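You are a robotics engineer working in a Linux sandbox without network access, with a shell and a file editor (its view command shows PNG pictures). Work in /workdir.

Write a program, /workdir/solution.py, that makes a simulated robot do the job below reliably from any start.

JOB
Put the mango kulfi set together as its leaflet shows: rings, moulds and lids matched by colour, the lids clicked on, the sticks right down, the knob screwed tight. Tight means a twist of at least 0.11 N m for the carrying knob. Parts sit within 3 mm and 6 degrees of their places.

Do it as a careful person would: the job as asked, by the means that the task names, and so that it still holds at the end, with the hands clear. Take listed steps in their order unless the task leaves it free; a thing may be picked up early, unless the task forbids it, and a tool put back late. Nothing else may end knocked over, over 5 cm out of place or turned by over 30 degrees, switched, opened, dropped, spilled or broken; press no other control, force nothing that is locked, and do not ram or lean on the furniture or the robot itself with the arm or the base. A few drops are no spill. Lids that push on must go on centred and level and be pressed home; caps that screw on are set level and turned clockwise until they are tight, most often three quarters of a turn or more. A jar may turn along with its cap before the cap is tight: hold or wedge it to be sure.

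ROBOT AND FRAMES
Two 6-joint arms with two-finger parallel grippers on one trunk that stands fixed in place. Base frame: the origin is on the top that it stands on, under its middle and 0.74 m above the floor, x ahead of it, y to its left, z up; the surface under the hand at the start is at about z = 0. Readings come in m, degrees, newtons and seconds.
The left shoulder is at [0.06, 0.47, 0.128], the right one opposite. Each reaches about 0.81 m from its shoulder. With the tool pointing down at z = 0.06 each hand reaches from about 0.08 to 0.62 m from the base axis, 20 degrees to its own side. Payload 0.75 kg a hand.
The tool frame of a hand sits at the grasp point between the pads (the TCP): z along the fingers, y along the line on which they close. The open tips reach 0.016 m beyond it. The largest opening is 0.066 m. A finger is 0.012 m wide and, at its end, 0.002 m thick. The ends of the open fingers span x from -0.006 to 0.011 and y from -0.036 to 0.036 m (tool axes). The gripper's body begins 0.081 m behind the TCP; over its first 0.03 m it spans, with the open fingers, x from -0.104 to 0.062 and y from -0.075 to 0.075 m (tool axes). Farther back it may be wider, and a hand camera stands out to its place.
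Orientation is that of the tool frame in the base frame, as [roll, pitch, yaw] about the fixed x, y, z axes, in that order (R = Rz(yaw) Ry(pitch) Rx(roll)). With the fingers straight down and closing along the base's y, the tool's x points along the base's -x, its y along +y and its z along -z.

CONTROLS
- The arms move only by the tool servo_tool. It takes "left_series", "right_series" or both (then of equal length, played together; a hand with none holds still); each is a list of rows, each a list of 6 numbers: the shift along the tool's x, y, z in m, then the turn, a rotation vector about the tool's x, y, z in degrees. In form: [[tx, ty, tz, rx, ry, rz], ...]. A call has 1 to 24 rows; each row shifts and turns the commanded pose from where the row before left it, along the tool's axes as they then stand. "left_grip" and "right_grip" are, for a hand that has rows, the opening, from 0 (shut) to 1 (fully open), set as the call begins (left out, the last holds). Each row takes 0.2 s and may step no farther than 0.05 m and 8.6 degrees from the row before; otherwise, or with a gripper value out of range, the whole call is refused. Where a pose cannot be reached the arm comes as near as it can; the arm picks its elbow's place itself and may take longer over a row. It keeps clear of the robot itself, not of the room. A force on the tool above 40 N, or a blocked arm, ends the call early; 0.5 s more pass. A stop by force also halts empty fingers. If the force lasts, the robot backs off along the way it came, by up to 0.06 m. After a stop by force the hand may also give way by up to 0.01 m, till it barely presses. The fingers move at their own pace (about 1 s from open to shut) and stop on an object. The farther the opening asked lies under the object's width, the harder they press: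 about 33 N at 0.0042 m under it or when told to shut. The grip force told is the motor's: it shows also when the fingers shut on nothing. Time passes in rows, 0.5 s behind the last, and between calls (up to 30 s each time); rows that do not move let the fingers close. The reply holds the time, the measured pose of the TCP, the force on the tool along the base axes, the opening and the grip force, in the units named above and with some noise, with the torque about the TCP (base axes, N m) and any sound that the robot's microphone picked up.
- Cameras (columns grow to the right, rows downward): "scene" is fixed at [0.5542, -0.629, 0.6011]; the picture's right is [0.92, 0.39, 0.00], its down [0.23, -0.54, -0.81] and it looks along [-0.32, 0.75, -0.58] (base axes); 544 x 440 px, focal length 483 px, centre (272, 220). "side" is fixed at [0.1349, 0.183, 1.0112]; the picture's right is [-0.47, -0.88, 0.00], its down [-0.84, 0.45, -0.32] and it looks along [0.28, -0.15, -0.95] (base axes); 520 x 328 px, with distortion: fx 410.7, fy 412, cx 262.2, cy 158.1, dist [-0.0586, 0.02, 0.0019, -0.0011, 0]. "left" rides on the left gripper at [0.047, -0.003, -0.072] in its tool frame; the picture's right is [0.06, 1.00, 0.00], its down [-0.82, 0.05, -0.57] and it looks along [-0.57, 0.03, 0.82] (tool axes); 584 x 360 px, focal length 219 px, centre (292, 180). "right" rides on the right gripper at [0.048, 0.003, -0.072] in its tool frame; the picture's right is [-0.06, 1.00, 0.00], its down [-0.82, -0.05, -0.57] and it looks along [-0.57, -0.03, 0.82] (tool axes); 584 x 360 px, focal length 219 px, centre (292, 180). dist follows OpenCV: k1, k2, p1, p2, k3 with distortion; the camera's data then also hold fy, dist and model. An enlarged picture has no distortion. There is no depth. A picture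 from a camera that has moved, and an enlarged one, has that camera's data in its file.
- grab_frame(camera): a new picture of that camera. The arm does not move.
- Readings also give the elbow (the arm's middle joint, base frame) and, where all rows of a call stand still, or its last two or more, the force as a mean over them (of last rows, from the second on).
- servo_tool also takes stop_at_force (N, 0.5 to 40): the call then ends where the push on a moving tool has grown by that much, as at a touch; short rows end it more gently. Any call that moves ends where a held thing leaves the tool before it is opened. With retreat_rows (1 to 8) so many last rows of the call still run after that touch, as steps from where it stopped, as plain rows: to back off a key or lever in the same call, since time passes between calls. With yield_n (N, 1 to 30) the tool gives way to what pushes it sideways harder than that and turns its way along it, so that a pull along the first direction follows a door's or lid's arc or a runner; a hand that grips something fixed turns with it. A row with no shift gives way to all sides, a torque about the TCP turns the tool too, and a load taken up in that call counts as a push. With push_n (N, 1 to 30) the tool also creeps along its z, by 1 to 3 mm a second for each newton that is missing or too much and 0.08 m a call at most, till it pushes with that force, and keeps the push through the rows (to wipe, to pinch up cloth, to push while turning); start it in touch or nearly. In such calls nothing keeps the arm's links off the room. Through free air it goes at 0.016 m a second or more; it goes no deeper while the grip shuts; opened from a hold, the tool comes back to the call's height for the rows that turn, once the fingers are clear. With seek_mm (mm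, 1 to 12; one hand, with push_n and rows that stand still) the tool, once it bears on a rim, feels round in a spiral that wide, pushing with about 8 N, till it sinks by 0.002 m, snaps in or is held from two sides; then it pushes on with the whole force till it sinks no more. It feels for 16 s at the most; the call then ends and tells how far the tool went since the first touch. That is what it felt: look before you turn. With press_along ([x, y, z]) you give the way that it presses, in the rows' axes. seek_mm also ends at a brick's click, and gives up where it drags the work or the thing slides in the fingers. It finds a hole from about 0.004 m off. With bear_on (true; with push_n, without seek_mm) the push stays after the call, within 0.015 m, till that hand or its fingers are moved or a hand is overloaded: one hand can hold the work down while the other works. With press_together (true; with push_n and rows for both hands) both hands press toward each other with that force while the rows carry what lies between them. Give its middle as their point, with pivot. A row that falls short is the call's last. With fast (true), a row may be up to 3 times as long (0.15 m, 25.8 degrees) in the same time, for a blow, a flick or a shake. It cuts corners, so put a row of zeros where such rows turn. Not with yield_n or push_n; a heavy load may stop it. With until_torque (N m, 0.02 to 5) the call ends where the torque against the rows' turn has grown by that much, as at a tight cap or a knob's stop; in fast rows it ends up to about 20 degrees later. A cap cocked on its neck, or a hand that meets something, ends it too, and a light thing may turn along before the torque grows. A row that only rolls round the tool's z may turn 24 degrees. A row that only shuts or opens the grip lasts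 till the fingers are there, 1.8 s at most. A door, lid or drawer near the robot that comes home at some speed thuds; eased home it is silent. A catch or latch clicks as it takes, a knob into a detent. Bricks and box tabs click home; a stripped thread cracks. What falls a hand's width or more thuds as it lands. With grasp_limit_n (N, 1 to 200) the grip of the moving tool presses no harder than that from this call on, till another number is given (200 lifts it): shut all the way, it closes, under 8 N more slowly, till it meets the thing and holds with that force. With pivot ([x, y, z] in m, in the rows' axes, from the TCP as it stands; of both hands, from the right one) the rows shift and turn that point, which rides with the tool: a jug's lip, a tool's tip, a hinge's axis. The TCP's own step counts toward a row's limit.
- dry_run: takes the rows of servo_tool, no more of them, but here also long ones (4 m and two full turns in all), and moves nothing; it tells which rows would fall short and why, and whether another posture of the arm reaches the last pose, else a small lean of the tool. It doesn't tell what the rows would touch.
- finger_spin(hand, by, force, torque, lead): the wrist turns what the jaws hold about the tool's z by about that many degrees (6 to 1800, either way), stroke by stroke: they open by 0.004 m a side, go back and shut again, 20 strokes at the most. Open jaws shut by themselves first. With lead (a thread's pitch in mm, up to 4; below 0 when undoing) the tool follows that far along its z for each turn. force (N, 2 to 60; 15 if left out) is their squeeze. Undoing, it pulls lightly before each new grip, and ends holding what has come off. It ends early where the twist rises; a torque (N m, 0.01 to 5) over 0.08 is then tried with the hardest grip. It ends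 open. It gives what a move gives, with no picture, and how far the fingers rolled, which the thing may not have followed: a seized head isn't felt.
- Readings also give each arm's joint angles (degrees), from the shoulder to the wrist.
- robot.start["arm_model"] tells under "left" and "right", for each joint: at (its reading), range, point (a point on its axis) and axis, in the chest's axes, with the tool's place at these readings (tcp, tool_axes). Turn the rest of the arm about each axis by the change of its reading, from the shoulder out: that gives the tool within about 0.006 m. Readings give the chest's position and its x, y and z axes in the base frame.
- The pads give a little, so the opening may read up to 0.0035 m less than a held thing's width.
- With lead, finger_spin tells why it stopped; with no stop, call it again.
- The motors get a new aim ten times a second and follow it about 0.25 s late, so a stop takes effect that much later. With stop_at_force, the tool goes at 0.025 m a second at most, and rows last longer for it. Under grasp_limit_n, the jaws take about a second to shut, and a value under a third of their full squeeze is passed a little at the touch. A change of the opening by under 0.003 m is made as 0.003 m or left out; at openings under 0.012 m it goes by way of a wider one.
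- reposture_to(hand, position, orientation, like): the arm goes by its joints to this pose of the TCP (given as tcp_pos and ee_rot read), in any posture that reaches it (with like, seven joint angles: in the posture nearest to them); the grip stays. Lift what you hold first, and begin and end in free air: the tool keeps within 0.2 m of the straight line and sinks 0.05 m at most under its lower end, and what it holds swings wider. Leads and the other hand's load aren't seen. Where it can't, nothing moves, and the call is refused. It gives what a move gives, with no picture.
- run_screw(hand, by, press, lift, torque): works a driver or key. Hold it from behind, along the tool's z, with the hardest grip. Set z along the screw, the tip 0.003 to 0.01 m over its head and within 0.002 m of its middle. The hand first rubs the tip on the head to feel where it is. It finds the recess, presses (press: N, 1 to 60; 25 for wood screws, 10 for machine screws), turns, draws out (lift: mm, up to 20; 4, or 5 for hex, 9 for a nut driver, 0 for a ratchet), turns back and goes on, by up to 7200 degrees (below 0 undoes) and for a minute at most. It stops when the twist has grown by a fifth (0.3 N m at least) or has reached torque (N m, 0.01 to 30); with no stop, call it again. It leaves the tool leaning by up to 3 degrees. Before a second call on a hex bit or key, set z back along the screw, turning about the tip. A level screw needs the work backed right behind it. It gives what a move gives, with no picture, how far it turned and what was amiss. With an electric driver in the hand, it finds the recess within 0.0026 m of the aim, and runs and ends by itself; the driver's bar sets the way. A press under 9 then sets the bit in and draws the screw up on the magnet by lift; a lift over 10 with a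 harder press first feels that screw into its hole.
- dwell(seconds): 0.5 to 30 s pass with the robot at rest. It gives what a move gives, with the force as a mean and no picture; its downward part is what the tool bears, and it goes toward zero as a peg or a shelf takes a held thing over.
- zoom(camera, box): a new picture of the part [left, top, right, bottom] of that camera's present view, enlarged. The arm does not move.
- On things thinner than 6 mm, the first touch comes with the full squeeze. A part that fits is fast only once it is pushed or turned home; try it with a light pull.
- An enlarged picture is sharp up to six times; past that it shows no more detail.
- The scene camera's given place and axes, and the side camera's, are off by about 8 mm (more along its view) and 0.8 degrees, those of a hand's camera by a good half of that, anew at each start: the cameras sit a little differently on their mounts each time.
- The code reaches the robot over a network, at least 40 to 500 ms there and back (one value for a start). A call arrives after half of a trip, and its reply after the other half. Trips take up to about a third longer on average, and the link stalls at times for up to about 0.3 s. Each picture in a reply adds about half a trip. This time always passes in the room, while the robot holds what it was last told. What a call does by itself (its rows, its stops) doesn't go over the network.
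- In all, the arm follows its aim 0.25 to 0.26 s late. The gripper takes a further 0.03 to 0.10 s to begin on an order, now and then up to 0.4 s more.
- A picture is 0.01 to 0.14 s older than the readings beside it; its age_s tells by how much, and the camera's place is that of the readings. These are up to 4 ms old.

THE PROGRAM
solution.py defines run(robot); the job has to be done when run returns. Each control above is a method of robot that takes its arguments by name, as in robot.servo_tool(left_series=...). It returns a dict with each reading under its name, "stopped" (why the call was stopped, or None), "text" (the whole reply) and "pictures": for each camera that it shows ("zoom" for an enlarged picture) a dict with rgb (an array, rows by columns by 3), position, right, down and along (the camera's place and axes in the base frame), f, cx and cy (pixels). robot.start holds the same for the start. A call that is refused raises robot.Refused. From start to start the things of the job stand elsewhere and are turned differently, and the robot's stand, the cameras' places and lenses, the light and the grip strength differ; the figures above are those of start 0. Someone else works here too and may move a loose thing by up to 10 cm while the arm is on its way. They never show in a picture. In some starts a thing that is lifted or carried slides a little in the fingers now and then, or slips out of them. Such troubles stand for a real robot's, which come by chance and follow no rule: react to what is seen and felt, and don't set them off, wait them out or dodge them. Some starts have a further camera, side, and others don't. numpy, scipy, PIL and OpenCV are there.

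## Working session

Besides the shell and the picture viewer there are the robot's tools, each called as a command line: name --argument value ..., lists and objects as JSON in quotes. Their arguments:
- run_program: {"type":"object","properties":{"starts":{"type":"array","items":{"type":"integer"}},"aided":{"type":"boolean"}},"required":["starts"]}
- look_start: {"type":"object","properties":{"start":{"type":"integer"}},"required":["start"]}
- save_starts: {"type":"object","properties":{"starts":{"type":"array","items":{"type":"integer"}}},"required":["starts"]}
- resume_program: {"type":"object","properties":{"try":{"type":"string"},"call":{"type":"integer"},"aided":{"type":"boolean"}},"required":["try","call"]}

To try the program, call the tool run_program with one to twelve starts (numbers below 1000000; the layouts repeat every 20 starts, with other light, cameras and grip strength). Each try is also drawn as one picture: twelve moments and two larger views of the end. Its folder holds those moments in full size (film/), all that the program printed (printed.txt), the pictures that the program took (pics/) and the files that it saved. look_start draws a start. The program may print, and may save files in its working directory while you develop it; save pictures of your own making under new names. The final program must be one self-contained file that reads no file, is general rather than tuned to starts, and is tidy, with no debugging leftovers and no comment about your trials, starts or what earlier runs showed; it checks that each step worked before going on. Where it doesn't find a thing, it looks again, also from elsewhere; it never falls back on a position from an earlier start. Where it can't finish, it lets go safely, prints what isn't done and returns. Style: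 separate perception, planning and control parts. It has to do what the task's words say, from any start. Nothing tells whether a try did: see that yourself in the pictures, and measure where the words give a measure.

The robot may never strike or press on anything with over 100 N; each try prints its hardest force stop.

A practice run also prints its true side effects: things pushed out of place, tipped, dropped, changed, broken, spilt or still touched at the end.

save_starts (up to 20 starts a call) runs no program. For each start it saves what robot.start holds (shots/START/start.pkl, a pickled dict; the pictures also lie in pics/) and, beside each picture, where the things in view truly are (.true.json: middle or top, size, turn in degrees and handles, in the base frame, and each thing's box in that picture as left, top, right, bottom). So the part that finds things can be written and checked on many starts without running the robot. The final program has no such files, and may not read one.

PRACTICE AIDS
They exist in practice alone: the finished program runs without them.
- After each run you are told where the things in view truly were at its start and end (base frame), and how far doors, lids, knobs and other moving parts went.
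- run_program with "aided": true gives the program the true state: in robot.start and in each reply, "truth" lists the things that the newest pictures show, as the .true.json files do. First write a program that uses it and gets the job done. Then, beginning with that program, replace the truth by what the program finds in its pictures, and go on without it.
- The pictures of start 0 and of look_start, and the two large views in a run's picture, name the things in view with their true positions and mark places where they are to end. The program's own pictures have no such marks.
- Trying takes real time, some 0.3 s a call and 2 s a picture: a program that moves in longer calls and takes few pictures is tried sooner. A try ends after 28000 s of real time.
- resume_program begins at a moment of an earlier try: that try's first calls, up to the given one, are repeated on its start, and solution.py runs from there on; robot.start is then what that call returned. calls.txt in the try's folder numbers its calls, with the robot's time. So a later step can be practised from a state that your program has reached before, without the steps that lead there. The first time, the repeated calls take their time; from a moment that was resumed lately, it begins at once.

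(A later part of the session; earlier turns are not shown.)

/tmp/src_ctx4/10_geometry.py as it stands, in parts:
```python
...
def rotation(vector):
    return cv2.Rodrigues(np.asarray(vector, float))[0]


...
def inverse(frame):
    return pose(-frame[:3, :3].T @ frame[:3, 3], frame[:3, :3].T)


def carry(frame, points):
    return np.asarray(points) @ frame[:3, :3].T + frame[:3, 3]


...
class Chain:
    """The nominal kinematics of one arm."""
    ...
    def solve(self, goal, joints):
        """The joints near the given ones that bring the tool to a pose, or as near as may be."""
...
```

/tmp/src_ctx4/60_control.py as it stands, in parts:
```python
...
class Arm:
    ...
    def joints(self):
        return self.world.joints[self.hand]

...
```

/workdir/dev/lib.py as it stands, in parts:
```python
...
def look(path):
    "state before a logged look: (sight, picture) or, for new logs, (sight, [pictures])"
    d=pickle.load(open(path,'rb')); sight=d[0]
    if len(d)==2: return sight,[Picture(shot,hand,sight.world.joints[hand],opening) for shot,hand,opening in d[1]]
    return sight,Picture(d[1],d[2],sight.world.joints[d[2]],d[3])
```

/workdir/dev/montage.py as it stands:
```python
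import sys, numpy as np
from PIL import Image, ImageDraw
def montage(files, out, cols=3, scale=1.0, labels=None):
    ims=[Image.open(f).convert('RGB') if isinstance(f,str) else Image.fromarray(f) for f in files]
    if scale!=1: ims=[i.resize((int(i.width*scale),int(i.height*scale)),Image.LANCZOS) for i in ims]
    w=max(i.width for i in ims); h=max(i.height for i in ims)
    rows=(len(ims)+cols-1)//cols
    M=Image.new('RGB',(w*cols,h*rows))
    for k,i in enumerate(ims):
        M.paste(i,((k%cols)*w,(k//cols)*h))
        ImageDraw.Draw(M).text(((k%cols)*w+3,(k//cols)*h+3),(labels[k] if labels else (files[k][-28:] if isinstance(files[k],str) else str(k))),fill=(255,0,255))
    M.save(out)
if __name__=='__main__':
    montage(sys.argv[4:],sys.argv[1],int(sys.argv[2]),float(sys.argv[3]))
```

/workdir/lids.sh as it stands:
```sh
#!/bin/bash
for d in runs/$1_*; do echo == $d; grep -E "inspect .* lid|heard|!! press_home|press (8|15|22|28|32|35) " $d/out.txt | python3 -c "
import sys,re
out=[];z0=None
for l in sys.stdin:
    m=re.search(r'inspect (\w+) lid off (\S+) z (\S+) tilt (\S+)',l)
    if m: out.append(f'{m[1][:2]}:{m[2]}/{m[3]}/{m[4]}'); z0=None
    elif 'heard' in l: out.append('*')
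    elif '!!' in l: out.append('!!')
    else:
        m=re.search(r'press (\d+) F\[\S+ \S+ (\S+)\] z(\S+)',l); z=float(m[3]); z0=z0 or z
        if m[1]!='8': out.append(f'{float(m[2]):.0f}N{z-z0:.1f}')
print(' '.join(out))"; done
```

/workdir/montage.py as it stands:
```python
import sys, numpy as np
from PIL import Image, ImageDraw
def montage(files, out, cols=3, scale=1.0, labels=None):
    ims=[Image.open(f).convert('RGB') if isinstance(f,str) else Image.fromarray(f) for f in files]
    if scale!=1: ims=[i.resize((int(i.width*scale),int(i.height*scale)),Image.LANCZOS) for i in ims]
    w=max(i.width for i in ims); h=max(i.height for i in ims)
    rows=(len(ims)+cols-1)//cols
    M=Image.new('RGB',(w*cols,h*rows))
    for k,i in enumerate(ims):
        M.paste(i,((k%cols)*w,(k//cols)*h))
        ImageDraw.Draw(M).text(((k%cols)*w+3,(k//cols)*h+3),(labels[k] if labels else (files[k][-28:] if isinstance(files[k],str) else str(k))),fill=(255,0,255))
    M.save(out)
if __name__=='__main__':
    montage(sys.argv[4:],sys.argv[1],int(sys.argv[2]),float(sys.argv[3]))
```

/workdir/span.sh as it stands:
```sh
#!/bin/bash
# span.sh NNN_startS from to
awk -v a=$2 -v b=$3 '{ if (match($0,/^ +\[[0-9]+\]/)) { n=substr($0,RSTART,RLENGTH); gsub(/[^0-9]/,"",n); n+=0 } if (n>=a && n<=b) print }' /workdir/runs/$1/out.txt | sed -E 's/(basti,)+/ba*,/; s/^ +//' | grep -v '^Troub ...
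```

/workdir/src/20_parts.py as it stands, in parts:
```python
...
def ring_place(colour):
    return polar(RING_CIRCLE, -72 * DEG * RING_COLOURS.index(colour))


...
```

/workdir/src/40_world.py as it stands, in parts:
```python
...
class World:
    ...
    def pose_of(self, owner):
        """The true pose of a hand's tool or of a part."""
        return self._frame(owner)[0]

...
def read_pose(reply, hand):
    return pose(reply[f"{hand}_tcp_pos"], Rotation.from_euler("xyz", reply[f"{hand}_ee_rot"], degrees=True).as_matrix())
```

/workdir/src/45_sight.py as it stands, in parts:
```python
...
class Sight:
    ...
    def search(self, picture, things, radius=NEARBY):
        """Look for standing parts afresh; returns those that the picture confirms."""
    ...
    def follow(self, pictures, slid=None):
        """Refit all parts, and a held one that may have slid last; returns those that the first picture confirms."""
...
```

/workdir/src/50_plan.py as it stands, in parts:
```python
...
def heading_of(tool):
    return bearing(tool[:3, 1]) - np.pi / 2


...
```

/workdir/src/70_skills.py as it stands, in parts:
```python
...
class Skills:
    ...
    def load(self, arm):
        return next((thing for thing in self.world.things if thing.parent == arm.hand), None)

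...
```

View /workdir/view/m.png

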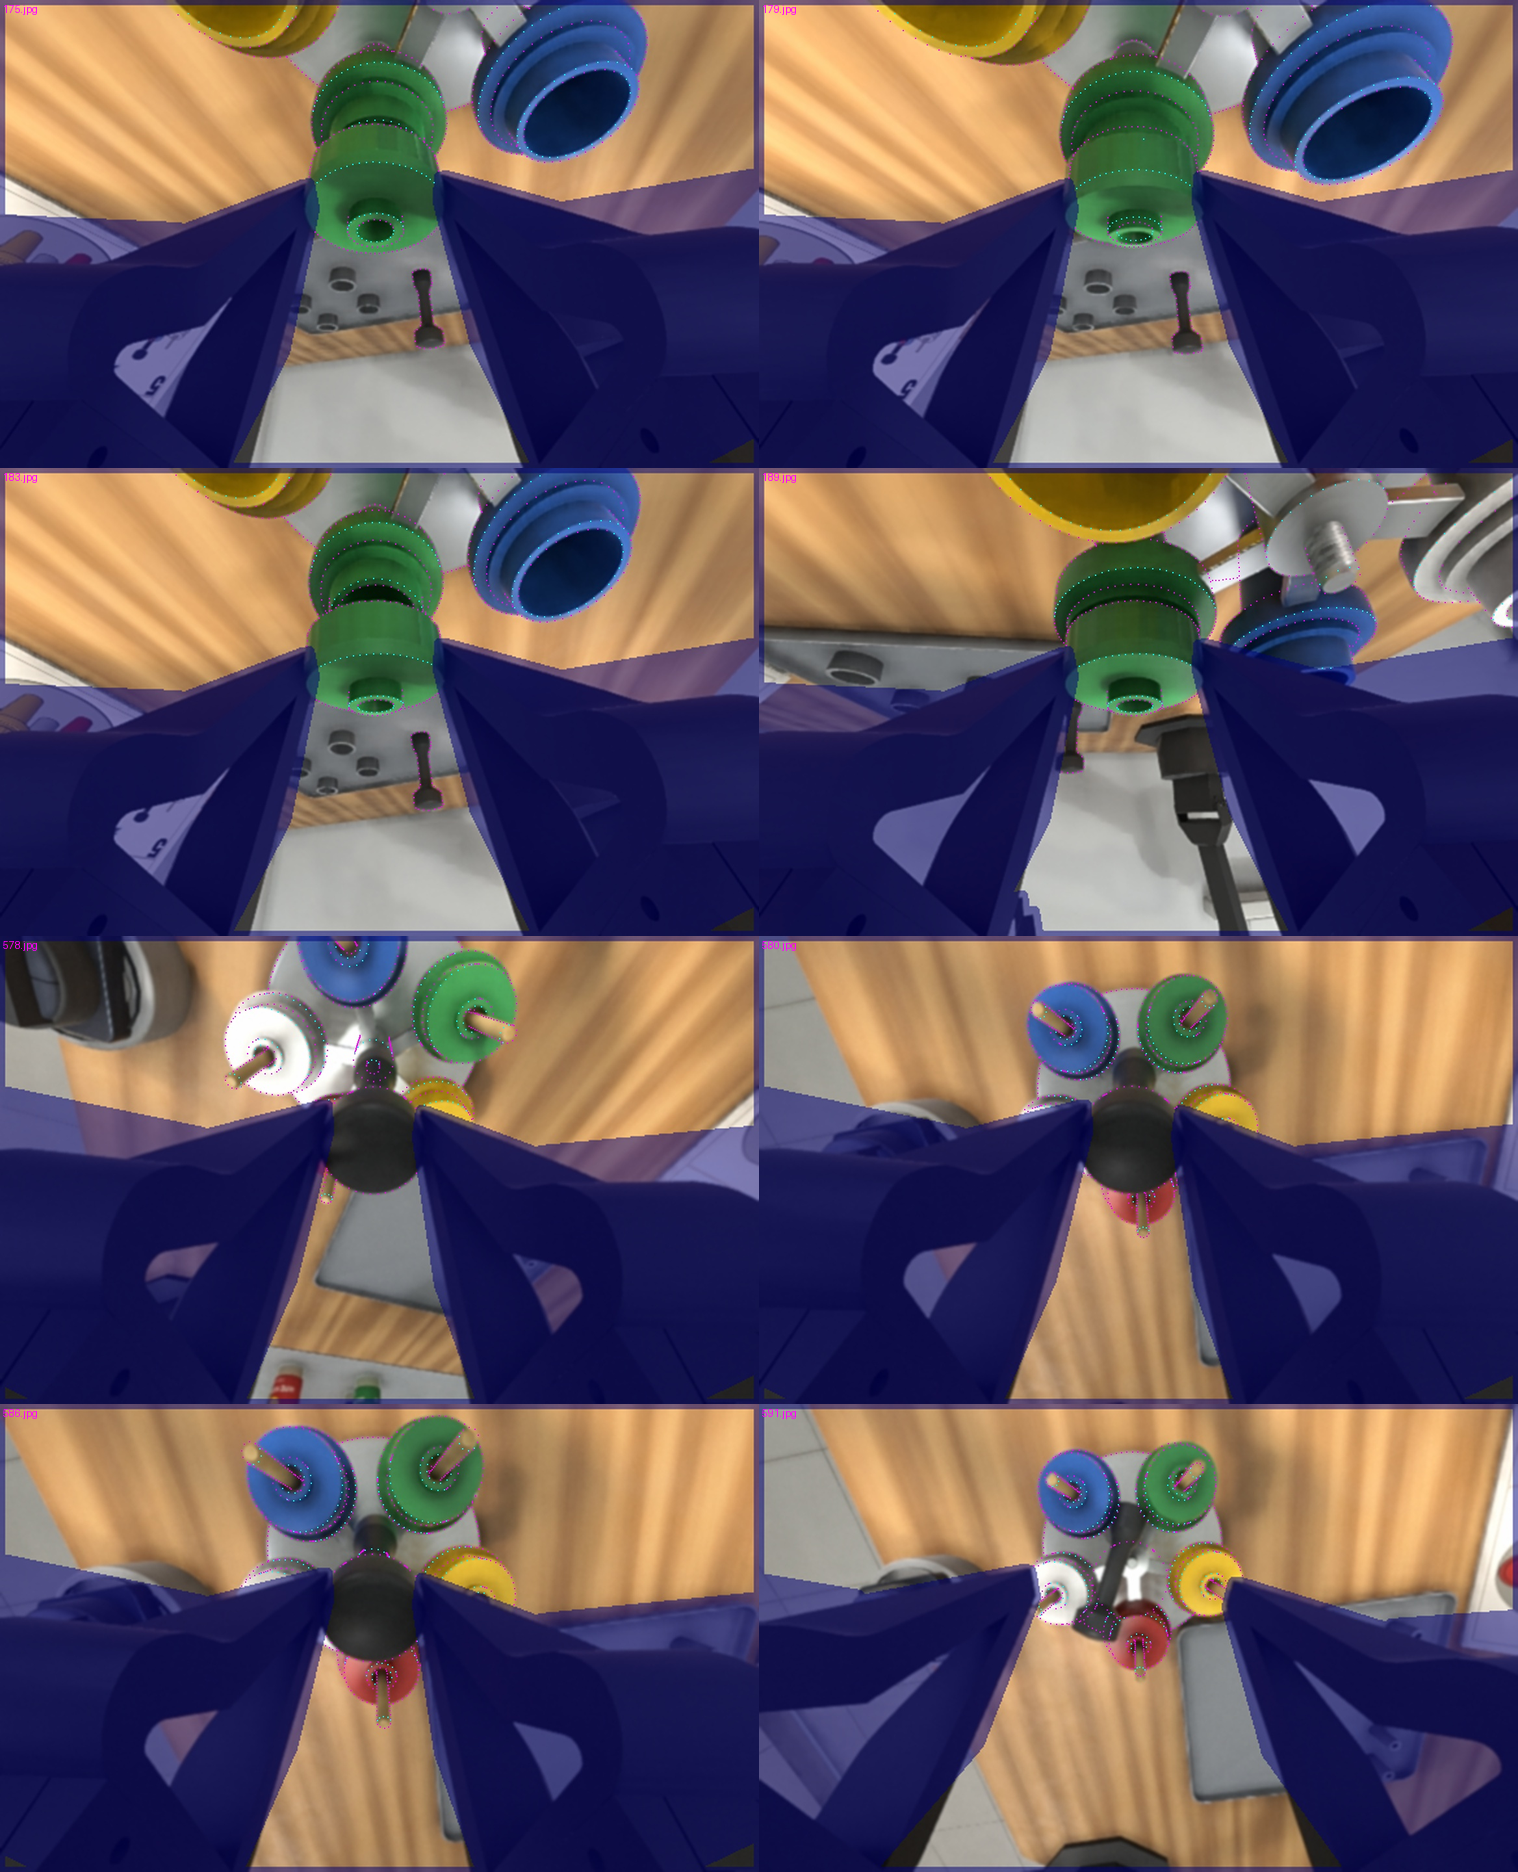

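```bash
cd /workdir; for b in 021 024 026 027 028; do echo $b lids $(cat runs/${b}_*/out.txt | grep -c "grip .* lid at") bad $(cat runs/${b}_*/out.txt | grep -c "!! lower: the .* lid") notclicked $(cat runs/${b}_*/out.txt | grep -c "!! press_home") ; done; ./span.sh 028_start50 215 232;  ./span.sh 028_start52 210 226; ./span.sh 028_start50 270 335
```

```text
021 lids 41 bad 0 notclicked 0
024 lids 22 bad 0 notclicked 52
026 lids 35 bad 1 notclicked 2
027 lids 30 bad 0 notclicked 0
028 lids 20 bad 3 notclicked 3
[218] grip blue lid at [355.1 -190.9 4.0] open 43.9 head 88 tilt 18 clear 17 
[222] follow r blkno,bllid,blmou,grlid,grmou,remou,ststa,whmou,yemou held [0.6 -0.1 -0.3 -0.0 0.8 0.0] 
[225] press 8 F[0.4 0.6 6.6] z107.2 
[226] follow r blkno,bllid,blmou,grmou,ststa,whmou,yemou held [1.3 -0.2 -0.9 0.4 9.8 -0.2] 
[226] !! lower: the blue lid does not sit right
[230] follow r bllid,blmou,grlid,grmou,remou,ststa,whmou,yelid,yemou held [2.8 0.0 -2.2 -0.5 14.5 0.3] 
[232] follow r bllid,blmou,grlid,grmou,ststa,yemou held [-0.1 0.0 -0.0 0.1 -0.3 -0.0] 
[210] grip white lid at [260.7 -249.3 4.0] open 43.9 head 48 tilt 18 clear 29 
[213] follow r blkno,blmou,relid,remou,ststa,whlid,whmou,yemou held [0.7 -0.1 0.1 0.0 0.6 -0.0] 
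[217] settle 3x [-0.9 0.6 4.9]->[0.5 -0.3 2.3] 
[219] press 8 F[0.6 1.3 8.8] z111.8 
[220] follow r blkno,blmou,relid,remou,ststa,whlid,whmou,yemou held [1.5 -0.0 -1.0 0.1 8.9 -0.0] 
[220] !! lower: the white lid does not sit right
[224] follow r blkno,relid,remou,ststa,whlid,whmou,yemou held [2.4 -0.1 -1.0 0.0 9.7 -0.0] 
[226] follow r blkno,relid,remou,ststa,whlid,whmou,yemou held [0.1 -0.0 -0.1 0.1 -0.0 -0.0] 
[272] press 8 F[-0.3 1.2 10.8] z104.3 
[273] follow r blkno,blmou,grlid,remou,ststa,whmou,yelid,yemou held [0.0 0.1 0.1 -0.2 0.1 0.1] 
[273] lower yellow lid off 0.3 z 1.3 tilt 0.2 F[-0.3 1.2 10.8] head 69 
[279] follow r blkno,bllid,blmou,grlid,grmou,ststa,whmou,yelid,yemou 
[279] inspect yellow lid off 0.2 z 1.9 tilt 0.7 
[282] follow r blkno,bllid,blmou,grlid,remou,ststa,whmou,yelid,yemou 
[282] inspect yellow lid off 0.6 z 2.0 tilt 0.6 
[286] press 8 F[0.1 -1.2 8.1] z118.5 
[287] press 15 F[0.2 -0.1 10.5] z118.3 
[288] >> heard: snap
[288] press 22 F[0.6 1.6 15.9] z117.6 
[294] follow r blkno,bllid,blmou,grlid,remou,ststa,whmou,yelid,yemou 
[294] inspect yellow lid off 1.1 z 1.6 tilt 1.5 
[294] !! press_home: the yellow lid has not clicked on
[300] follow r blkno,bllid,blmou,grlid,remou,ststa,whmou,yelid 
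[304] follow r blkno,bllid,blmou,grlid,remou,ststa,whmou,yelid,yemou 
[304] inspect yellow lid off 1.3 z 1.9 tilt 1.6 
[308] press 8 F[1.2 2.1 10.9] z117.1 
[309] press 15 F[-0.2 -0.2 10.6] z117.2 
[310] press 22 F[-0.0 -1.5 17.8] z117.2 
[311] press 28 F[2.5 6.2 25.6] z117.2 
[312] press 32 F[0.6 0.5 30.1] z117.2 
[313] press 35 F[0.8 1.3 35.2] z117.2 
[314] press 35 F[-1.2 -3.9 30.6] z117.2 
[320] follow r blkno,bllid,blmou,grlid,remou,ststa,whmou,yelid,yemou 
[320] inspect yellow lid off 1.0 z 1.4 tilt 1.3 
[320] !! press_home: the yellow lid has not clicked on
[326] follow r blkno,bllid,blmou,grlid,grmou,remou,ststa,whmou,yelid,yemou 
[330] follow r blkno,bllid,blmou,grlid,remou,ststa,whmou,yelid,yemou 
[330] inspect yellow lid off 1.2 z 1.6 tilt 1.4 
[334] press 8 F[-0.1 0.6 11.1] z117.1 
[335] press 15 F[0.2 1.1 13.5] z117.1 
```

```bash
cd /workdir; ./lids.sh 028; ./lids.sh 027;  ./span.sh 028_start52 272 325;  cd runs/028_start50/ov; python3 - <<'E'
import cv2,numpy as np
a=[cv2.resize(cv2.imread(f)[y:y+300,x:x+400],None,fx=2,fy=2,interpolation=cv2.INTER_CUBIC) for f,x,y in (('294.jpg',384,60),('294s.jpg',384,180),('320.jpg',384,60),('320s.jpg',384,180))]
cv2.imwrite('/workdir/view/m.png',np.vstack([np.hstack(a[:2]),np.hstack(a[2:])]))
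E
```

```text
== runs/028_start48
bl:0.5/2.1/0.5 bl:1.0/2.0/0.5 9N-0.2 * 12N-1.1 bl:0.9/0.7/0.5 wh:0.6/2.2/0.4 wh:0.7/2.1/0.5 13N0.0 15N-0.1 * 23N-0.8 29N-0.8 39N-0.8 36N-0.8 wh:0.4/0.7/0.3 gr:0.6/1.8/0.6 gr:0.3/1.7/0.4 14N0.0 17N-0.1 * 27N-0.9 24N-0.8 30N-0.8 40N-0.8 gr:0.1/0.4/0.3 re:0.6/1.9/0.6 re:0.7/1.8/0.5 * 12N-1.1 re:0.5/0.6/0.6 ye:0.6/1.9/0.3 ye:0.6/2.0/0.4 11N0.0 * 18N-1.2 ye:0.6/0.7/0.3
== runs/028_start50
gr:1.0/1.9/0.7 gr:0.2/1.5/0.8 13N-0.3 * 18N-1.2 gr:0.2/0.2/0.9 bl:1.1/1.9/2.0 bl:1.2/2.4/2.8 8N0.1 18N-0.6 * 24N-1.0 bl:0.7/1.0/1.6 ye:0.2/1.9/0.7 ye:0.6/2.0/0.6 10N-0.2 * 16N-0.9 ye:1.1/1.6/1.5 !! ye:1.3/1.9/1.6 11N0.1 18N0.1 26N0.1 30N0.1 35N0.1 31N0.1 ye:1.0/1.4/1.3 !! ye:1.2/1.6/1.4 14N0.0 16N0.0 23N0.0 34N0.0 31N0.0 34N0.0 ye:1.0/1.4/1.5 wh:0.4/2.2/0.6 wh:0.4/2.1/0.7 11N-0.1 * 16N-1.0 wh:0.5/0.7/0.7 re:0.5/1.7/0.3 re:0.5/1.6/0.5 14N-0.3 * 16N-1.2 re:0.7/0.3/0.4
== runs/028_start51
gr:0.1/1.9/0.8 gr:0.7/2.0/0.7 12N-0.1 * 17N-1.2 gr:0.1/0.7/0.9 ye:1.0/1.6/0.7 ye:0.2/1.7/0.6 13N-0.1 18N-0.2 * 22N-1.1 ye:0.1/0.3/0.2 bl:0.2/2.0/0.9 bl:0.2/1.9/0.7 * 14N-0.9 18N-1.0 bl:0.4/1.0/1.0 re:0.3/1.9/0.5 re:0.3/1.8/0.6 12N-0.5 * 17N-1.2 re:0.4/0.2/0.4 wh:0.6/2.2/0.4 wh:0.5/2.2/0.6 * 14N-1.1 wh:0.6/0.5/0.4
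== runs/028_start52
re:0.2/1.9/0.9 re:0.7/1.7/0.7 13N-0.3 * 18N-1.3 re:0.5/0.8/1.2 wh:0.7/1.7/0.5 wh:0.7/1.7/0.4 14N-0.1 15N-0.2 * 23N-1.4 wh:0.7/0.5/0.3 ye:0.5/2.1/0.7 ye:0.6/2.1/0.6 11N0.0 * 18N-1.1 ye:0.3/1.4/1.2 !! ye:0.4/1.2/1.0 14N-0.1 20N-0.1 22N-0.1 30N-0.1 31N-0.1 ye:0.5/1.1/0.8 bl:0.7/1.7/0.8 bl:0.6/1.9/0.8 13N-0.1 17N-0.3 * 26N-1.2 bl:0.4/0.3/0.9 gr:0.5/2.1/0.6 gr:0.6/1.8/0.7 * 13N-1.0 gr:0.6/0.4/0.4
== runs/027_start45
wh:1.9/1.7/0.9 wh:0.9/2.3/0.8 12N-0.1 * 20N-1.3 wh:0.1/0.9/0.7 bl:0.1/1.0/0.9 bl:0.4/1.1/1.0 11N-0.1 * 18N-1.1 bl:0.3/-0.2/1.2 re:0.6/2.1/1.3 re:0.6/2.0/0.8 10N0.0 18N-0.3 * 26N-1.2 re:0.5/1.0/1.3 gr:0.7/1.4/1.1 gr:0.7/1.4/0.4 12N-0.1 16N-0.3 * 23N-0.9 28N-0.9 33N-0.9 35N-0.9 gr:0.2/-0.1/0.4 ye:0.6/1.9/0.1 ye:0.6/1.9/0.3 12N0.0 * 18N-1.1 ye:0.6/0.5/0.7
== runs/027_start46
bl:0.1/1.5/1.1 bl:0.7/1.9/0.6 15N-0.2 18N-0.2 * 23N-1.3 bl:0.3/0.4/0.4 gr:0.2/1.3/0.7 gr:0.1/1.4/0.6 10N0.0 * 18N-0.7 28N-0.7 26N-0.8 35N-0.7 32N-0.7 gr:0.2/0.1/0.5 wh:0.6/2.1/0.8 wh:0.7/2.0/0.6 14N-0.1 15N-0.1 * 26N-1.3 wh:0.6/0.2/0.3 ye:0.6/1.7/0.4 ye:0.6/1.7/0.4 14N-0.1 17N-0.1 * 24N-1.0 ye:0.4/0.4/0.6 re:0.4/1.9/0.6 re:0.4/1.9/0.7 13N0.0 17N-0.1 * 23N-1.3 re:0.4/0.6/0.8
== runs/027_start47
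wh:0.1/1.5/0.7 wh:0.8/2.2/0.4 8N-0.3 19N-0.5 * 25N-1.4 wh:0.5/1.0/0.5 bl:1.4/3.6/2.2 bl:1.0/1.0/0.4 11N-0.1 * 20N-1.4 bl:0.6/-0.1/0.2 re:0.6/2.1/1.0 re:0.6/2.2/0.8 16N-0.5 * 15N-1.0 re:0.3/1.2/1.0 gr:1.1/1.4/1.1 gr:1.2/1.3/0.4 10N0.1 * 18N-1.3 gr:0.9/0.0/0.5 ye:0.5/1.7/0.2 ye:0.5/1.7/0.8 14N-0.4 20N-0.6 * 21N-1.2 ye:0.2/0.4/0.8
== runs/027_start48
bl:0.3/1.7/0.6 bl:1.2/1.9/0.2 8N-0.4 * 16N-1.4 bl:1.0/0.4/0.1 wh:0.6/1.9/0.5 wh:0.6/1.8/0.5 11N0.0 * 18N-1.1 wh:0.6/0.6/0.4 gr:0.3/1.6/0.5 gr:0.1/0.6/1.2 14N0.0 19N0.0 * 21N-0.8 34N-0.7 33N-0.7 34N-0.6 gr:0.1/0.3/0.4 re:0.6/1.5/0.5 re:0.6/1.7/0.2 12N-0.1 * 15N-1.1 re:0.4/0.5/0.9 ye:0.6/1.6/0.4 ye:0.5/1.9/0.2 13N0.1 * 17N-0.7 24N-0.7 31N-0.7 31N-0.7 30N-0.6 ye:0.5/0.4/0.0
== runs/027_start49
gr:0.3/1.2/0.9 gr:0.6/1.7/0.7 14N-0.1 * 17N-0.8 24N-0.9 24N-1.0 gr:0.1/0.1/0.5 bl:0.5/1.9/0.9 bl:0.6/2.0/0.6 14N-0.2 17N-0.7 * 22N-1.2 bl:0.3/0.7/1.2 ye:0.7/2.0/0.6 ye:0.1/2.1/0.6 * 14N-1.1 ye:0.2/0.3/0.5 wh:0.6/2.0/0.6 wh:0.6/1.9/0.5 10N0.0 * 19N-1.3 wh:0.6/0.3/0.2 re:0.6/1.6/0.5 re:0.7/1.5/0.5 15N-0.1 18N-0.1 * 22N-1.0 re:0.5/0.2/0.3
== runs/027_start73
bl:0.4/0.4/1.1 bl:0.2/0.4/1.2 10N0.0 18N-0.3 * 24N-1.2 bl:0.3/0.2/0.6 wh:0.4/2.4/0.8 wh:0.5/2.6/0.8 14N-0.1 * 19N-1.1 wh:0.1/1.1/0.7 gr:0.3/1.7/0.8 gr:0.4/0.8/1.6 11N0.0 * 18N-1.4 gr:0.2/0.3/0.6 re:0.8/1.9/0.7 re:0.8/1.8/0.6 * 14N-0.9 re:0.7/0.4/0.1 ye:0.7/1.8/0.6 ye:0.6/2.1/0.7 13N-0.2 19N-0.3 * 20N-1.3 ye:0.4/0.5/0.3
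[275] follow r blkno,blmou,relid,remou,ststa,whlid,whmou,yelid 
[275] inspect yellow lid off 0.5 z 2.1 tilt 0.7 
[278] follow r blkno,blmou,relid,remou,ststa,whlid,whmou,yelid 
[278] inspect yellow lid off 0.6 z 2.1 tilt 0.6 
[282] press 8 F[-0.1 5.3 10.6] z118.6 
[283] press 15 F[-0.2 -0.2 11.1] z118.6 
[284] >> heard: snap
[284] press 22 F[-0.5 0.1 18.3] z117.5 
[290] follow r blkno,blmou,relid,remou,ststa,whlid,whmou,yelid 
[290] inspect yellow lid off 0.3 z 1.4 tilt 1.2 
[290] !! press_home: the yellow lid has not clicked on
[296] follow r blkno,blmou,relid,remou,ststa,whlid,whmou,yelid 
[300] follow r blkno,blmou,relid,remou,ststa,whlid,whmou,yelid 
[300] inspect yellow lid off 0.4 z 1.2 tilt 1.0 
[304] press 8 F[-0.5 -2.1 8.6] z117.7 
[305] press 15 F[0.5 0.8 13.7] z117.6 
[306] press 22 F[0.9 4.3 20.1] z117.6 
[307] press 28 F[-0.5 -2.9 21.8] z117.6 
[308] press 32 F[-0.1 2.6 30.4] z117.6 
[309] press 35 F[-0.2 -0.7 31.1] z117.6 
[310] >> stopped in row 5 (right hand): the force on the tool passed its limit at 40 N (the readings are from after the stop); the commanded pose is n
[310] !! press: stopped in row 5 (right hand): the force on the tool passed its limit at 40 N (the readings are from after the stop); the commanded po
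[316] follow r blkno,blmou,relid,remou,ststa,whlid,whmou,yelid 
[316] inspect yellow lid off 0.5 z 1.1 tilt 0.8 
== step 10 done at call 316, 108s
[319] follow r ba*,bllid 
[323] settle 1x [0.3 -0.8 -1.7]->[0.5 -0.8 -1.2] 
[324] grip blue lid at [344.4 -206.7 4.0] open 43.9 head -2 tilt 18 clear 17 
```

View /workdir/view/m.png

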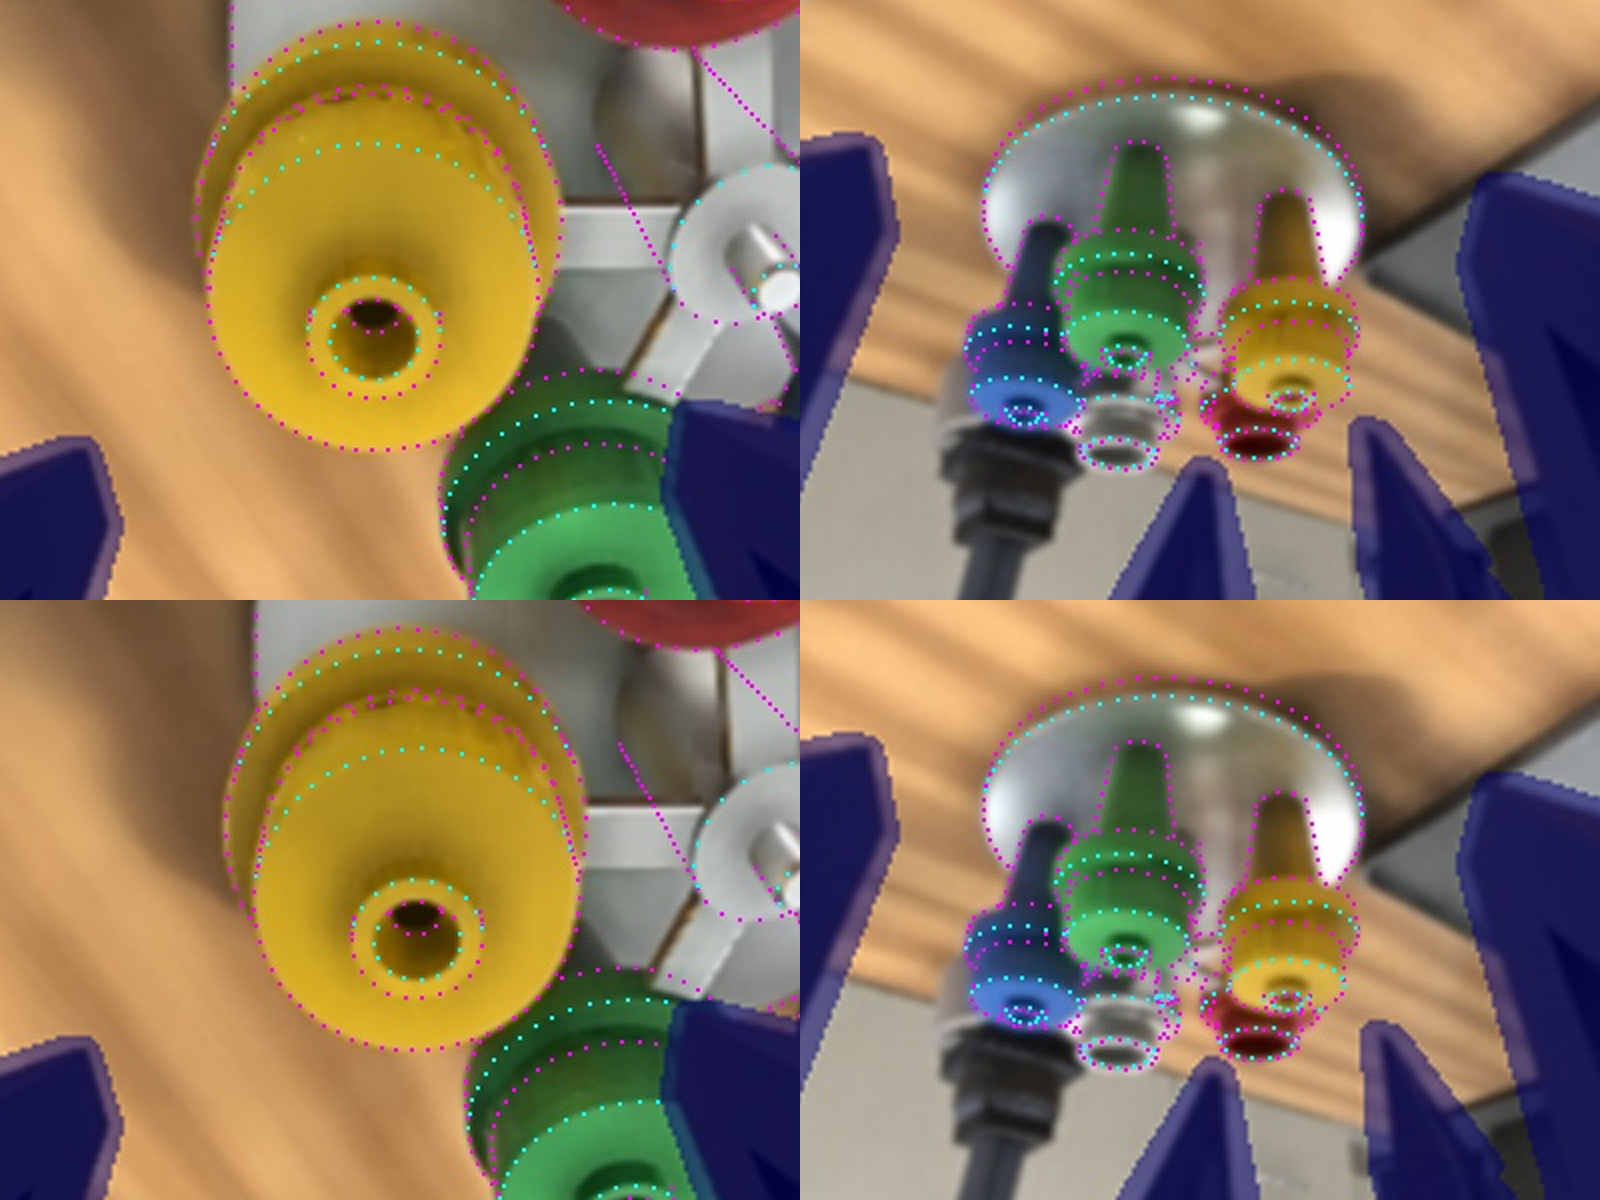

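```bash
cd /workdir; cat > dev/t_lid.py <<'E'
"for each lid: what the hover look changed, and where the lid was (by that estimate) at the ends of the next moves"
import sys,pickle,re,os; sys.path.insert(0,'/workdir/dev')
from lib import *
np.set_printoptions(precision=1,suppress=True,linewidth=170,floatmode='fixed')
for run in sys.argv[1:]:
    L=open(f'runs/{run}/out.txt').read().split('\n'); log={n:(name,k,r) for n,name,k,r in pickle.load(open(f'runs/{run}/log.pkl','rb'))}
    for i,l in enumerate(L):
        m=re.match(r' +\[(\d+)\] follow r .* held',l)
        if not m or not re.search('settle|press|>>',L[i+1]) : continue
        n=int(m[1]); sight,pics=look(f'runs/{run}/ov/{n:03d}.pkl'); pics=pics if isinstance(pics,list) else [pics]
        w=sight.world; t=[t for t in w.things if t.parent=='right'][0]
        if t.kind!='lid': continue
        mouth=lambda: carry(w.pose_of(t.host),82*MM*UP)
        rel=lambda: carry(inverse(w.pose_of(sight.stand)),mouth())-ring_place(t.colour)
        m0=rel(); sight.follow(pics,t); hh=rotation(heading_of(w.pose_of('right'))*UP); to=hh.T@w.pose_of(sight.stand)[:3,:3]
        s=f'{run[4:]} {n} {t.colour[:2]} mould {(to@m0)[:2]/MM}->{(to@rel())[:2]/MM} |'
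        for j in range(n,n+9):
            name,k,r=log[j]
            if j>n:
                if name!='servo_tool': break
                w.joints['right']=w.chains['right'].solve(read_pose(r,'right'),np.array(r['right_joint angles'])[Chain.JOINTS]*DEG)
            s+=f" {hh.T@(w.pose_of(t)[:3,3]-mouth())/MM}"
        print(s,'BAD' if any('!! lower' in x for x in L[i+1:i+6]) else '')
E
python3 dev/t_lid.py 028_start50 028_start52 028_start48 027_start46 027_start47
```

```text
start50 175 gr mould [-0.2 -0.8]->[ 1.3 -1.1] | [-1.3 -1.0 11.0] [ 0.4 -0.4  4.0] [ 2.9 -0.8 -4.3] [ 3.2 -0.8 -5.2] BAD
start50 185 gr mould [ 0.6 -0.7]->[ 0.8 -0.7] | [-1.4 -0.7 13.7] [-0.2 -0.8  4.8] [ -0.3  -0.5 -10.2] [ -0.2  -0.5 -10.4] 
start50 222 bl mould [0.5 0.5]->[2.3 0.2] | [-1.2 -1.8 12.3] [ 0.3 -0.3  4.3] [ 1.4 -0.9 -7.0] [ 1.5 -0.5 -7.3] BAD
start50 232 bl mould [1.1 0.1]->[1.1 0.2] | [ 0.9 -1.0 14.0] [ 0.7 -1.2  4.1] [ 0.1 -1.0  4.6] [ 0.1 -0.5 -9.8] [  0.1  -0.3 -10.3] 
start50 269 ye mould [ 0.6 -0.1]->[ 0.6 -0.1] | [-0.4 -0.1 12.8] [-0.3  0.2  5.7] [ -0.1   0.2 -10.3] [  0.2   0.3 -10.7] 
start50 355 wh mould [-0.2  0.9]->[-0.0  1.1] | [-1.2 -0.8  8.2] [-0.1 -0.8  1.6] [-0.4 -0.8  1.5] [-0.7  0.2  2.6] [ -0.3  -0.8 -10.0] [  0.4  -0.8 -10.4] 
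start50 394 re mould [1.0 0.4]->[1.7 0.5] | [-3.4 -1.4 11.5] [-0.9 -0.7  4.4] [-0.9 -0.7  2.8] [-0.6 -0.0  2.6] [ -0.4   0.2 -10.2] [ -0.3   0.2 -10.7] 
start52 173 re mould [0.6 0.2]->[0.8 0.4] | [ 0.4 -2.4  8.2] [-1.2 -1.7 -1.7] [-1.2 -0.2 -0.8] [-0.2  0.5  2.8] [ 1.0 -0.1 -7.2] [ -0.2  -0.1 -10.5] 
start52 213 wh mould [ 0.4 -1.0]->[ 0.4 -1.0] | [-1.2 -1.8  7.5] [-0.6 -0.9 -0.9] [-1.4  0.0 -0.7] [0.1 0.5 1.3] [0.3 0.5 1.7] [ 3.4  0.0 -2.6] [ 3.6  0.0 -2.8] BAD
start52 226 wh mould [ 0.7 -1.0]->[ 0.8 -0.9] | [ 0.6 -0.0 14.2] [-0.6 -0.3  5.3] [ -0.1  -0.3 -10.3] [  0.2  -0.2 -10.5] 
start52 261 ye mould [ 0.4 -0.9]->[ 0.4 -0.9] | [-1.5 -1.3  9.9] [-1.1 -0.2  1.7] [-1.2 -0.9  1.6] [ 0.9 -1.5  2.8] [-0.1 -1.5  3.0] [ 0.4 -0.6  3.5] [ -0.0   0.2 -10.0] [ -0.2   0.2 -10.5] 
start52 327 bl mould [0.1 0.6]->[0.3 0.7] | [ 0.8 -0.6 13.9] [ 0.2 -1.1  5.4] [-0.2 -1.2  2.8] [ 0.4 -1.4  2.8] [-0.2 -1.0  2.8] [  0.1   0.1 -10.2] [  0.4   0.4 -10.6] 
start52 374 gr mould [ 1.0 -0.0]->[ 1.2 -0.1] | [-0.3 -4.0 12.8] [ 0.7 -1.8  2.9] [-0.0 -1.2  2.5] [-0.3 -1.4  3.2] [-0.3  0.5  3.7] [  0.3   0.4 -10.3] [  0.3   0.3 -10.6] 
start48 162 bl mould [ 0.9 -0.5]->[ 1.0 -0.4] | [-0.8 -2.0 10.9] [ 0.0 -1.8  2.0] [ 0.1 -2.0  0.3] [ 0.5 -1.8  1.4] [-0.6 -1.7  1.6] [ 1.1 -1.0  6.3] [ 0.1 -0.4  3.9] [ 0.1  1.0 -8.5] [ -0.4   0.5 -10.0] 
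start48 211 wh mould [ 0.4 -1.1]->[ 0.5 -1.3] | [-0.1 -1.6  7.3] [ 0.3 -0.2  1.1] [-1.0 -0.8 -0.9] [-0.2 -0.7  0.4] [ 0.1 -0.5  2.4] [-0.7  0.6 -9.5] [-0.4  0.3 -9.6] 
start48 252 gr mould [-1.1 -0.4]->[-1.0 -0.3] | [-0.4  0.1 10.8] [-0.9  0.4  1.6] [ 0.8 -0.1  3.3] [ -0.5  -0.7 -10.2] [ -0.0  -0.6 -10.2] 
start48 294 re mould [ 0.0 -1.1]->[ 0.1 -1.1] | [-2.9 -3.0  8.2] [ 0.1 -0.4  1.5] [-0.3 -0.8  1.2] [-0.2 -0.9  1.5] [-0.5 -1.1  1.7] [ 0.3 -0.3 -9.7] [  0.4  -0.2 -10.8] 
start48 332 ye mould [ 0.6 -0.8]->[ 0.6 -1.0] | [-2.9 -2.0 12.0] [-0.6 -0.7  4.6] [ -0.4  -0.3 -10.3] [ -0.1  -0.0 -10.4] 
start46 186 bl mould [-0.2 -1.0]->[-0.2 -1.0] | [-2.3  2.1  5.1] [-0.5  2.7 -0.1] [-0.7  1.6  0.0] [1.1 0.6 2.7] [  0.2   0.5 -10.4] [  0.7   0.4 -10.6] 
start46 228 gr mould [ 0.6 -0.4]->[ 0.6 -0.5] | [-0.7  4.7  7.9] [-0.2  1.4  0.1] [ 0.3  1.2 -0.5] [-0.1 -0.1  1.6] [-0.0 -0.6 -8.9] [  0.2  -0.3 -10.3] 
start46 271 wh mould [ 0.7 -0.9]->[ 0.7 -0.9] | [-3.6  1.2  4.9] [-2.0  1.7 -1.3] [-1.2  0.6 -1.5] [-1.0  0.5 -0.3] [0.1 0.5 1.2] [ 0.1  0.4 -9.8] [ 0.2  0.7 -9.9] 
start46 313 ye mould [-0.2 -0.5]->[-0.2 -0.5] | [-1.2  1.5 12.7] [-0.5  1.5  1.8] [-0.3  0.8  1.8] [ -0.3  -0.7 -10.4] [  0.5  -0.6 -10.8] 
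start46 352 re mould [-0.8  0.7]->[-0.8  0.7] | [-3.3  0.1  7.3] [-1.3  1.4 -0.8] [-0.5  1.2  0.8] [-0.1  0.8  1.5] [ -0.3  -0.3 -10.0] [  0.9  -0.1 -10.3] 
start47 189 wh mould [-0.5 -1.0]->[-0.7 -1.0] | [-1.2 -0.6  9.4] [-0.3 -0.8  2.3] [ 0.7  0.5 -9.4] [ 1.3  0.2 -9.6] 
start47 229 bl mould [ 0.7 -0.8]->[ 0.7 -0.8] | [-1.7  0.1 10.3] [-0.8 -0.8  1.8] [-0.1 -0.5  0.3] [-0.1 -0.5  0.4] [-1.4  0.4 -0.3] [-0.2  0.5  2.0] [-0.2 -0.5 -7.7] [ -0.5  -0.0 -10.2] 
start47 269 re mould [ 1.0 -0.4]->[ 1.0 -0.4] | [-1.4 -3.4  8.3] [-0.7 -3.4  0.6] [ 0.1 -0.8  0.4] [-1.3 -0.5  0.2] [-0.8  0.7  1.4] [ 0.2  0.3 -9.7] [  0.2   0.3 -10.3] 
start47 307 gr mould [0.9 0.3]->[0.9 0.3] | [-1.4  1.8 10.0] [ 0.0 -0.2  1.8] [ -0.4   0.5 -10.0] [  0.3   0.4 -10.8] 
start47 342 ye mould [ 1.0 -0.3]->[ 1.0 -0.3] | [-2.7  0.7 13.3] [-1.6 -1.0  3.5] [ 1.0 -1.2  1.8] [-1.0 -0.5  1.1] [  1.2  -0.3 -10.3] [  1.1  -0.3 -10.6] 
```

```bash
cd /workdir; for r in runs/026_* runs/027_* runs/028_*; do echo -n "${r#runs/} "; grep -E "inspect black knob|stroke firm" $r/out.txt | sed -E 's/.*inspect black knob off ([-0-9.]+) z ([-0-9.]+) tilt.*/\2/; s/.*firm (.).* tight (.)[a-z]* roll ([-0-9]+).*/(\1\2\3)/' | tr '\n' ' '; echo; done
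```

```text
026_start41 6.8 6.2 (FF-150) 5.1 (FF-150) 4.1 (FF-150) 3.1 (FF-150) 2.0 (FF-150) 1.0 (FF-150) -0.2 (TF-151) -0.4 (TF83) -0.6 (TT147) 
026_start42 6.8 6.3 (FF-150) 5.1 (FF-150) 4.1 (FF-149) 3.1 (FF-149) 1.9 (FF-150) 1.0 (FF-150) -0.1 (TF-150) -0.6 (TF85) -0.1 (TT146) 
026_start43 6.5 6.1 (FF-149) 5.2 (FF-150) 4.2 (FF-149) 3.1 (FF-150) 2.1 (FF-150) 0.9 (FF-150) -0.1 (TF-150) -0.8 (TF78) -0.6 (TT145) 
026_start44 7.1 6.7 (FF-150) 5.8 (FF-149) 4.7 (FF-150) 3.6 (FF-150) 2.5 (FF-150) 1.5 (FF-150) 0.4 (TF-150) -0.3 (TF85) -0.3 (TT147) 
026_start53 7.0 6.4 (FF-150) 5.2 (FF-149) 4.2 (FF-150) 3.1 (FF-150) 2.1 (FF-150) 1.1 (FF-150) 0.1 (TF-150) -0.6 (TF16) -0.5 (TT148) 
026_start54 6.9 6.4 (FF-150) 5.2 (FF-149) 4.2 (FF-149) 3.1 (FF-149) 2.0 (FF-149) 1.0 (FF-149) -0.0 (TF-150) -0.4 (TF81) -0.5 (TT145) 
026_start56 6.8 6.3 (FF-150) 5.1 (FF-149) 4.1 (FF-150) 3.0 (FF-150) 2.0 (FF-150) 0.9 (FF-150) -0.1 (TF-150) -0.3 (TF67) -0.3 (TT147) 
027_start45 7.4 6.2 (FF-149) 5.3 (FF-149) 4.1 (FF-150) 3.3 (FF-149) 2.1 (FF-149) 1.0 (FF-150) -0.1 (TF-150) -0.4 (TF69) -0.4 (TT144) 
027_start46 7.6 6.7 (FF-149) 5.7 (FF-149) 4.7 (FF-149) 3.5 (FF-149) 2.5 (FF-150) 1.5 (FF-149) 0.5 (TF-150) -0.2 (TF57) -0.1 (TT145) 
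027_start47 6.7 6.0 (FF-150) 4.9 (FF-149) 4.0 (FF-149) 2.9 (FF-149) 1.8 (FF-149) 0.8 (FF-150) -0.3 (TF-149) -0.8 (TF51) -0.5 (TT147) 
027_start48 
027_start49 6.6 6.1 (FF-150) 5.1 (FF-150) 4.2 (FF-150) 3.2 (FF-150) 2.1 (FF-151) 0.8 (FF-150) -0.2 (TF-150) -0.6 (TF69) -0.8 (TT145) 
027_start73 6.7 5.9 (FF-149) 4.7 (FF-149) 3.7 (FF-150) 2.7 (FF-150) 1.6 (FF-149) 0.6 (FF-150) -0.4 (TF-150) -0.9 (TF61) -0.6 (TT145) 
028_start48 7.5 6.7 (FF-149) 5.6 (FF-149) 4.6 (FF-150) 3.6 (FF-150) 2.5 (FF-149) 1.4 (FF-149) 0.4 (TF-149) -0.2 (TF68) -0.1 (TT146) 
028_start50 
028_start51 7.0 6.6 (FF-149) 5.6 (FF-149) 4.5 (FF-149) 3.4 (FF-150) 2.3 (FF-150) 1.2 (FF-150) 0.1 (TF-149) -0.4 (TF59) -0.2 (TT147) 
028_start52 7.0 6.6 (FF-149) 5.6 (FF-149) 4.4 (FF-150) 3.4 (FF-149) 2.4 (FF-150) 1.3 (FF-150) 0.4 (TF-149) -0.3 (TF58) -0.4 (TT147) 
```

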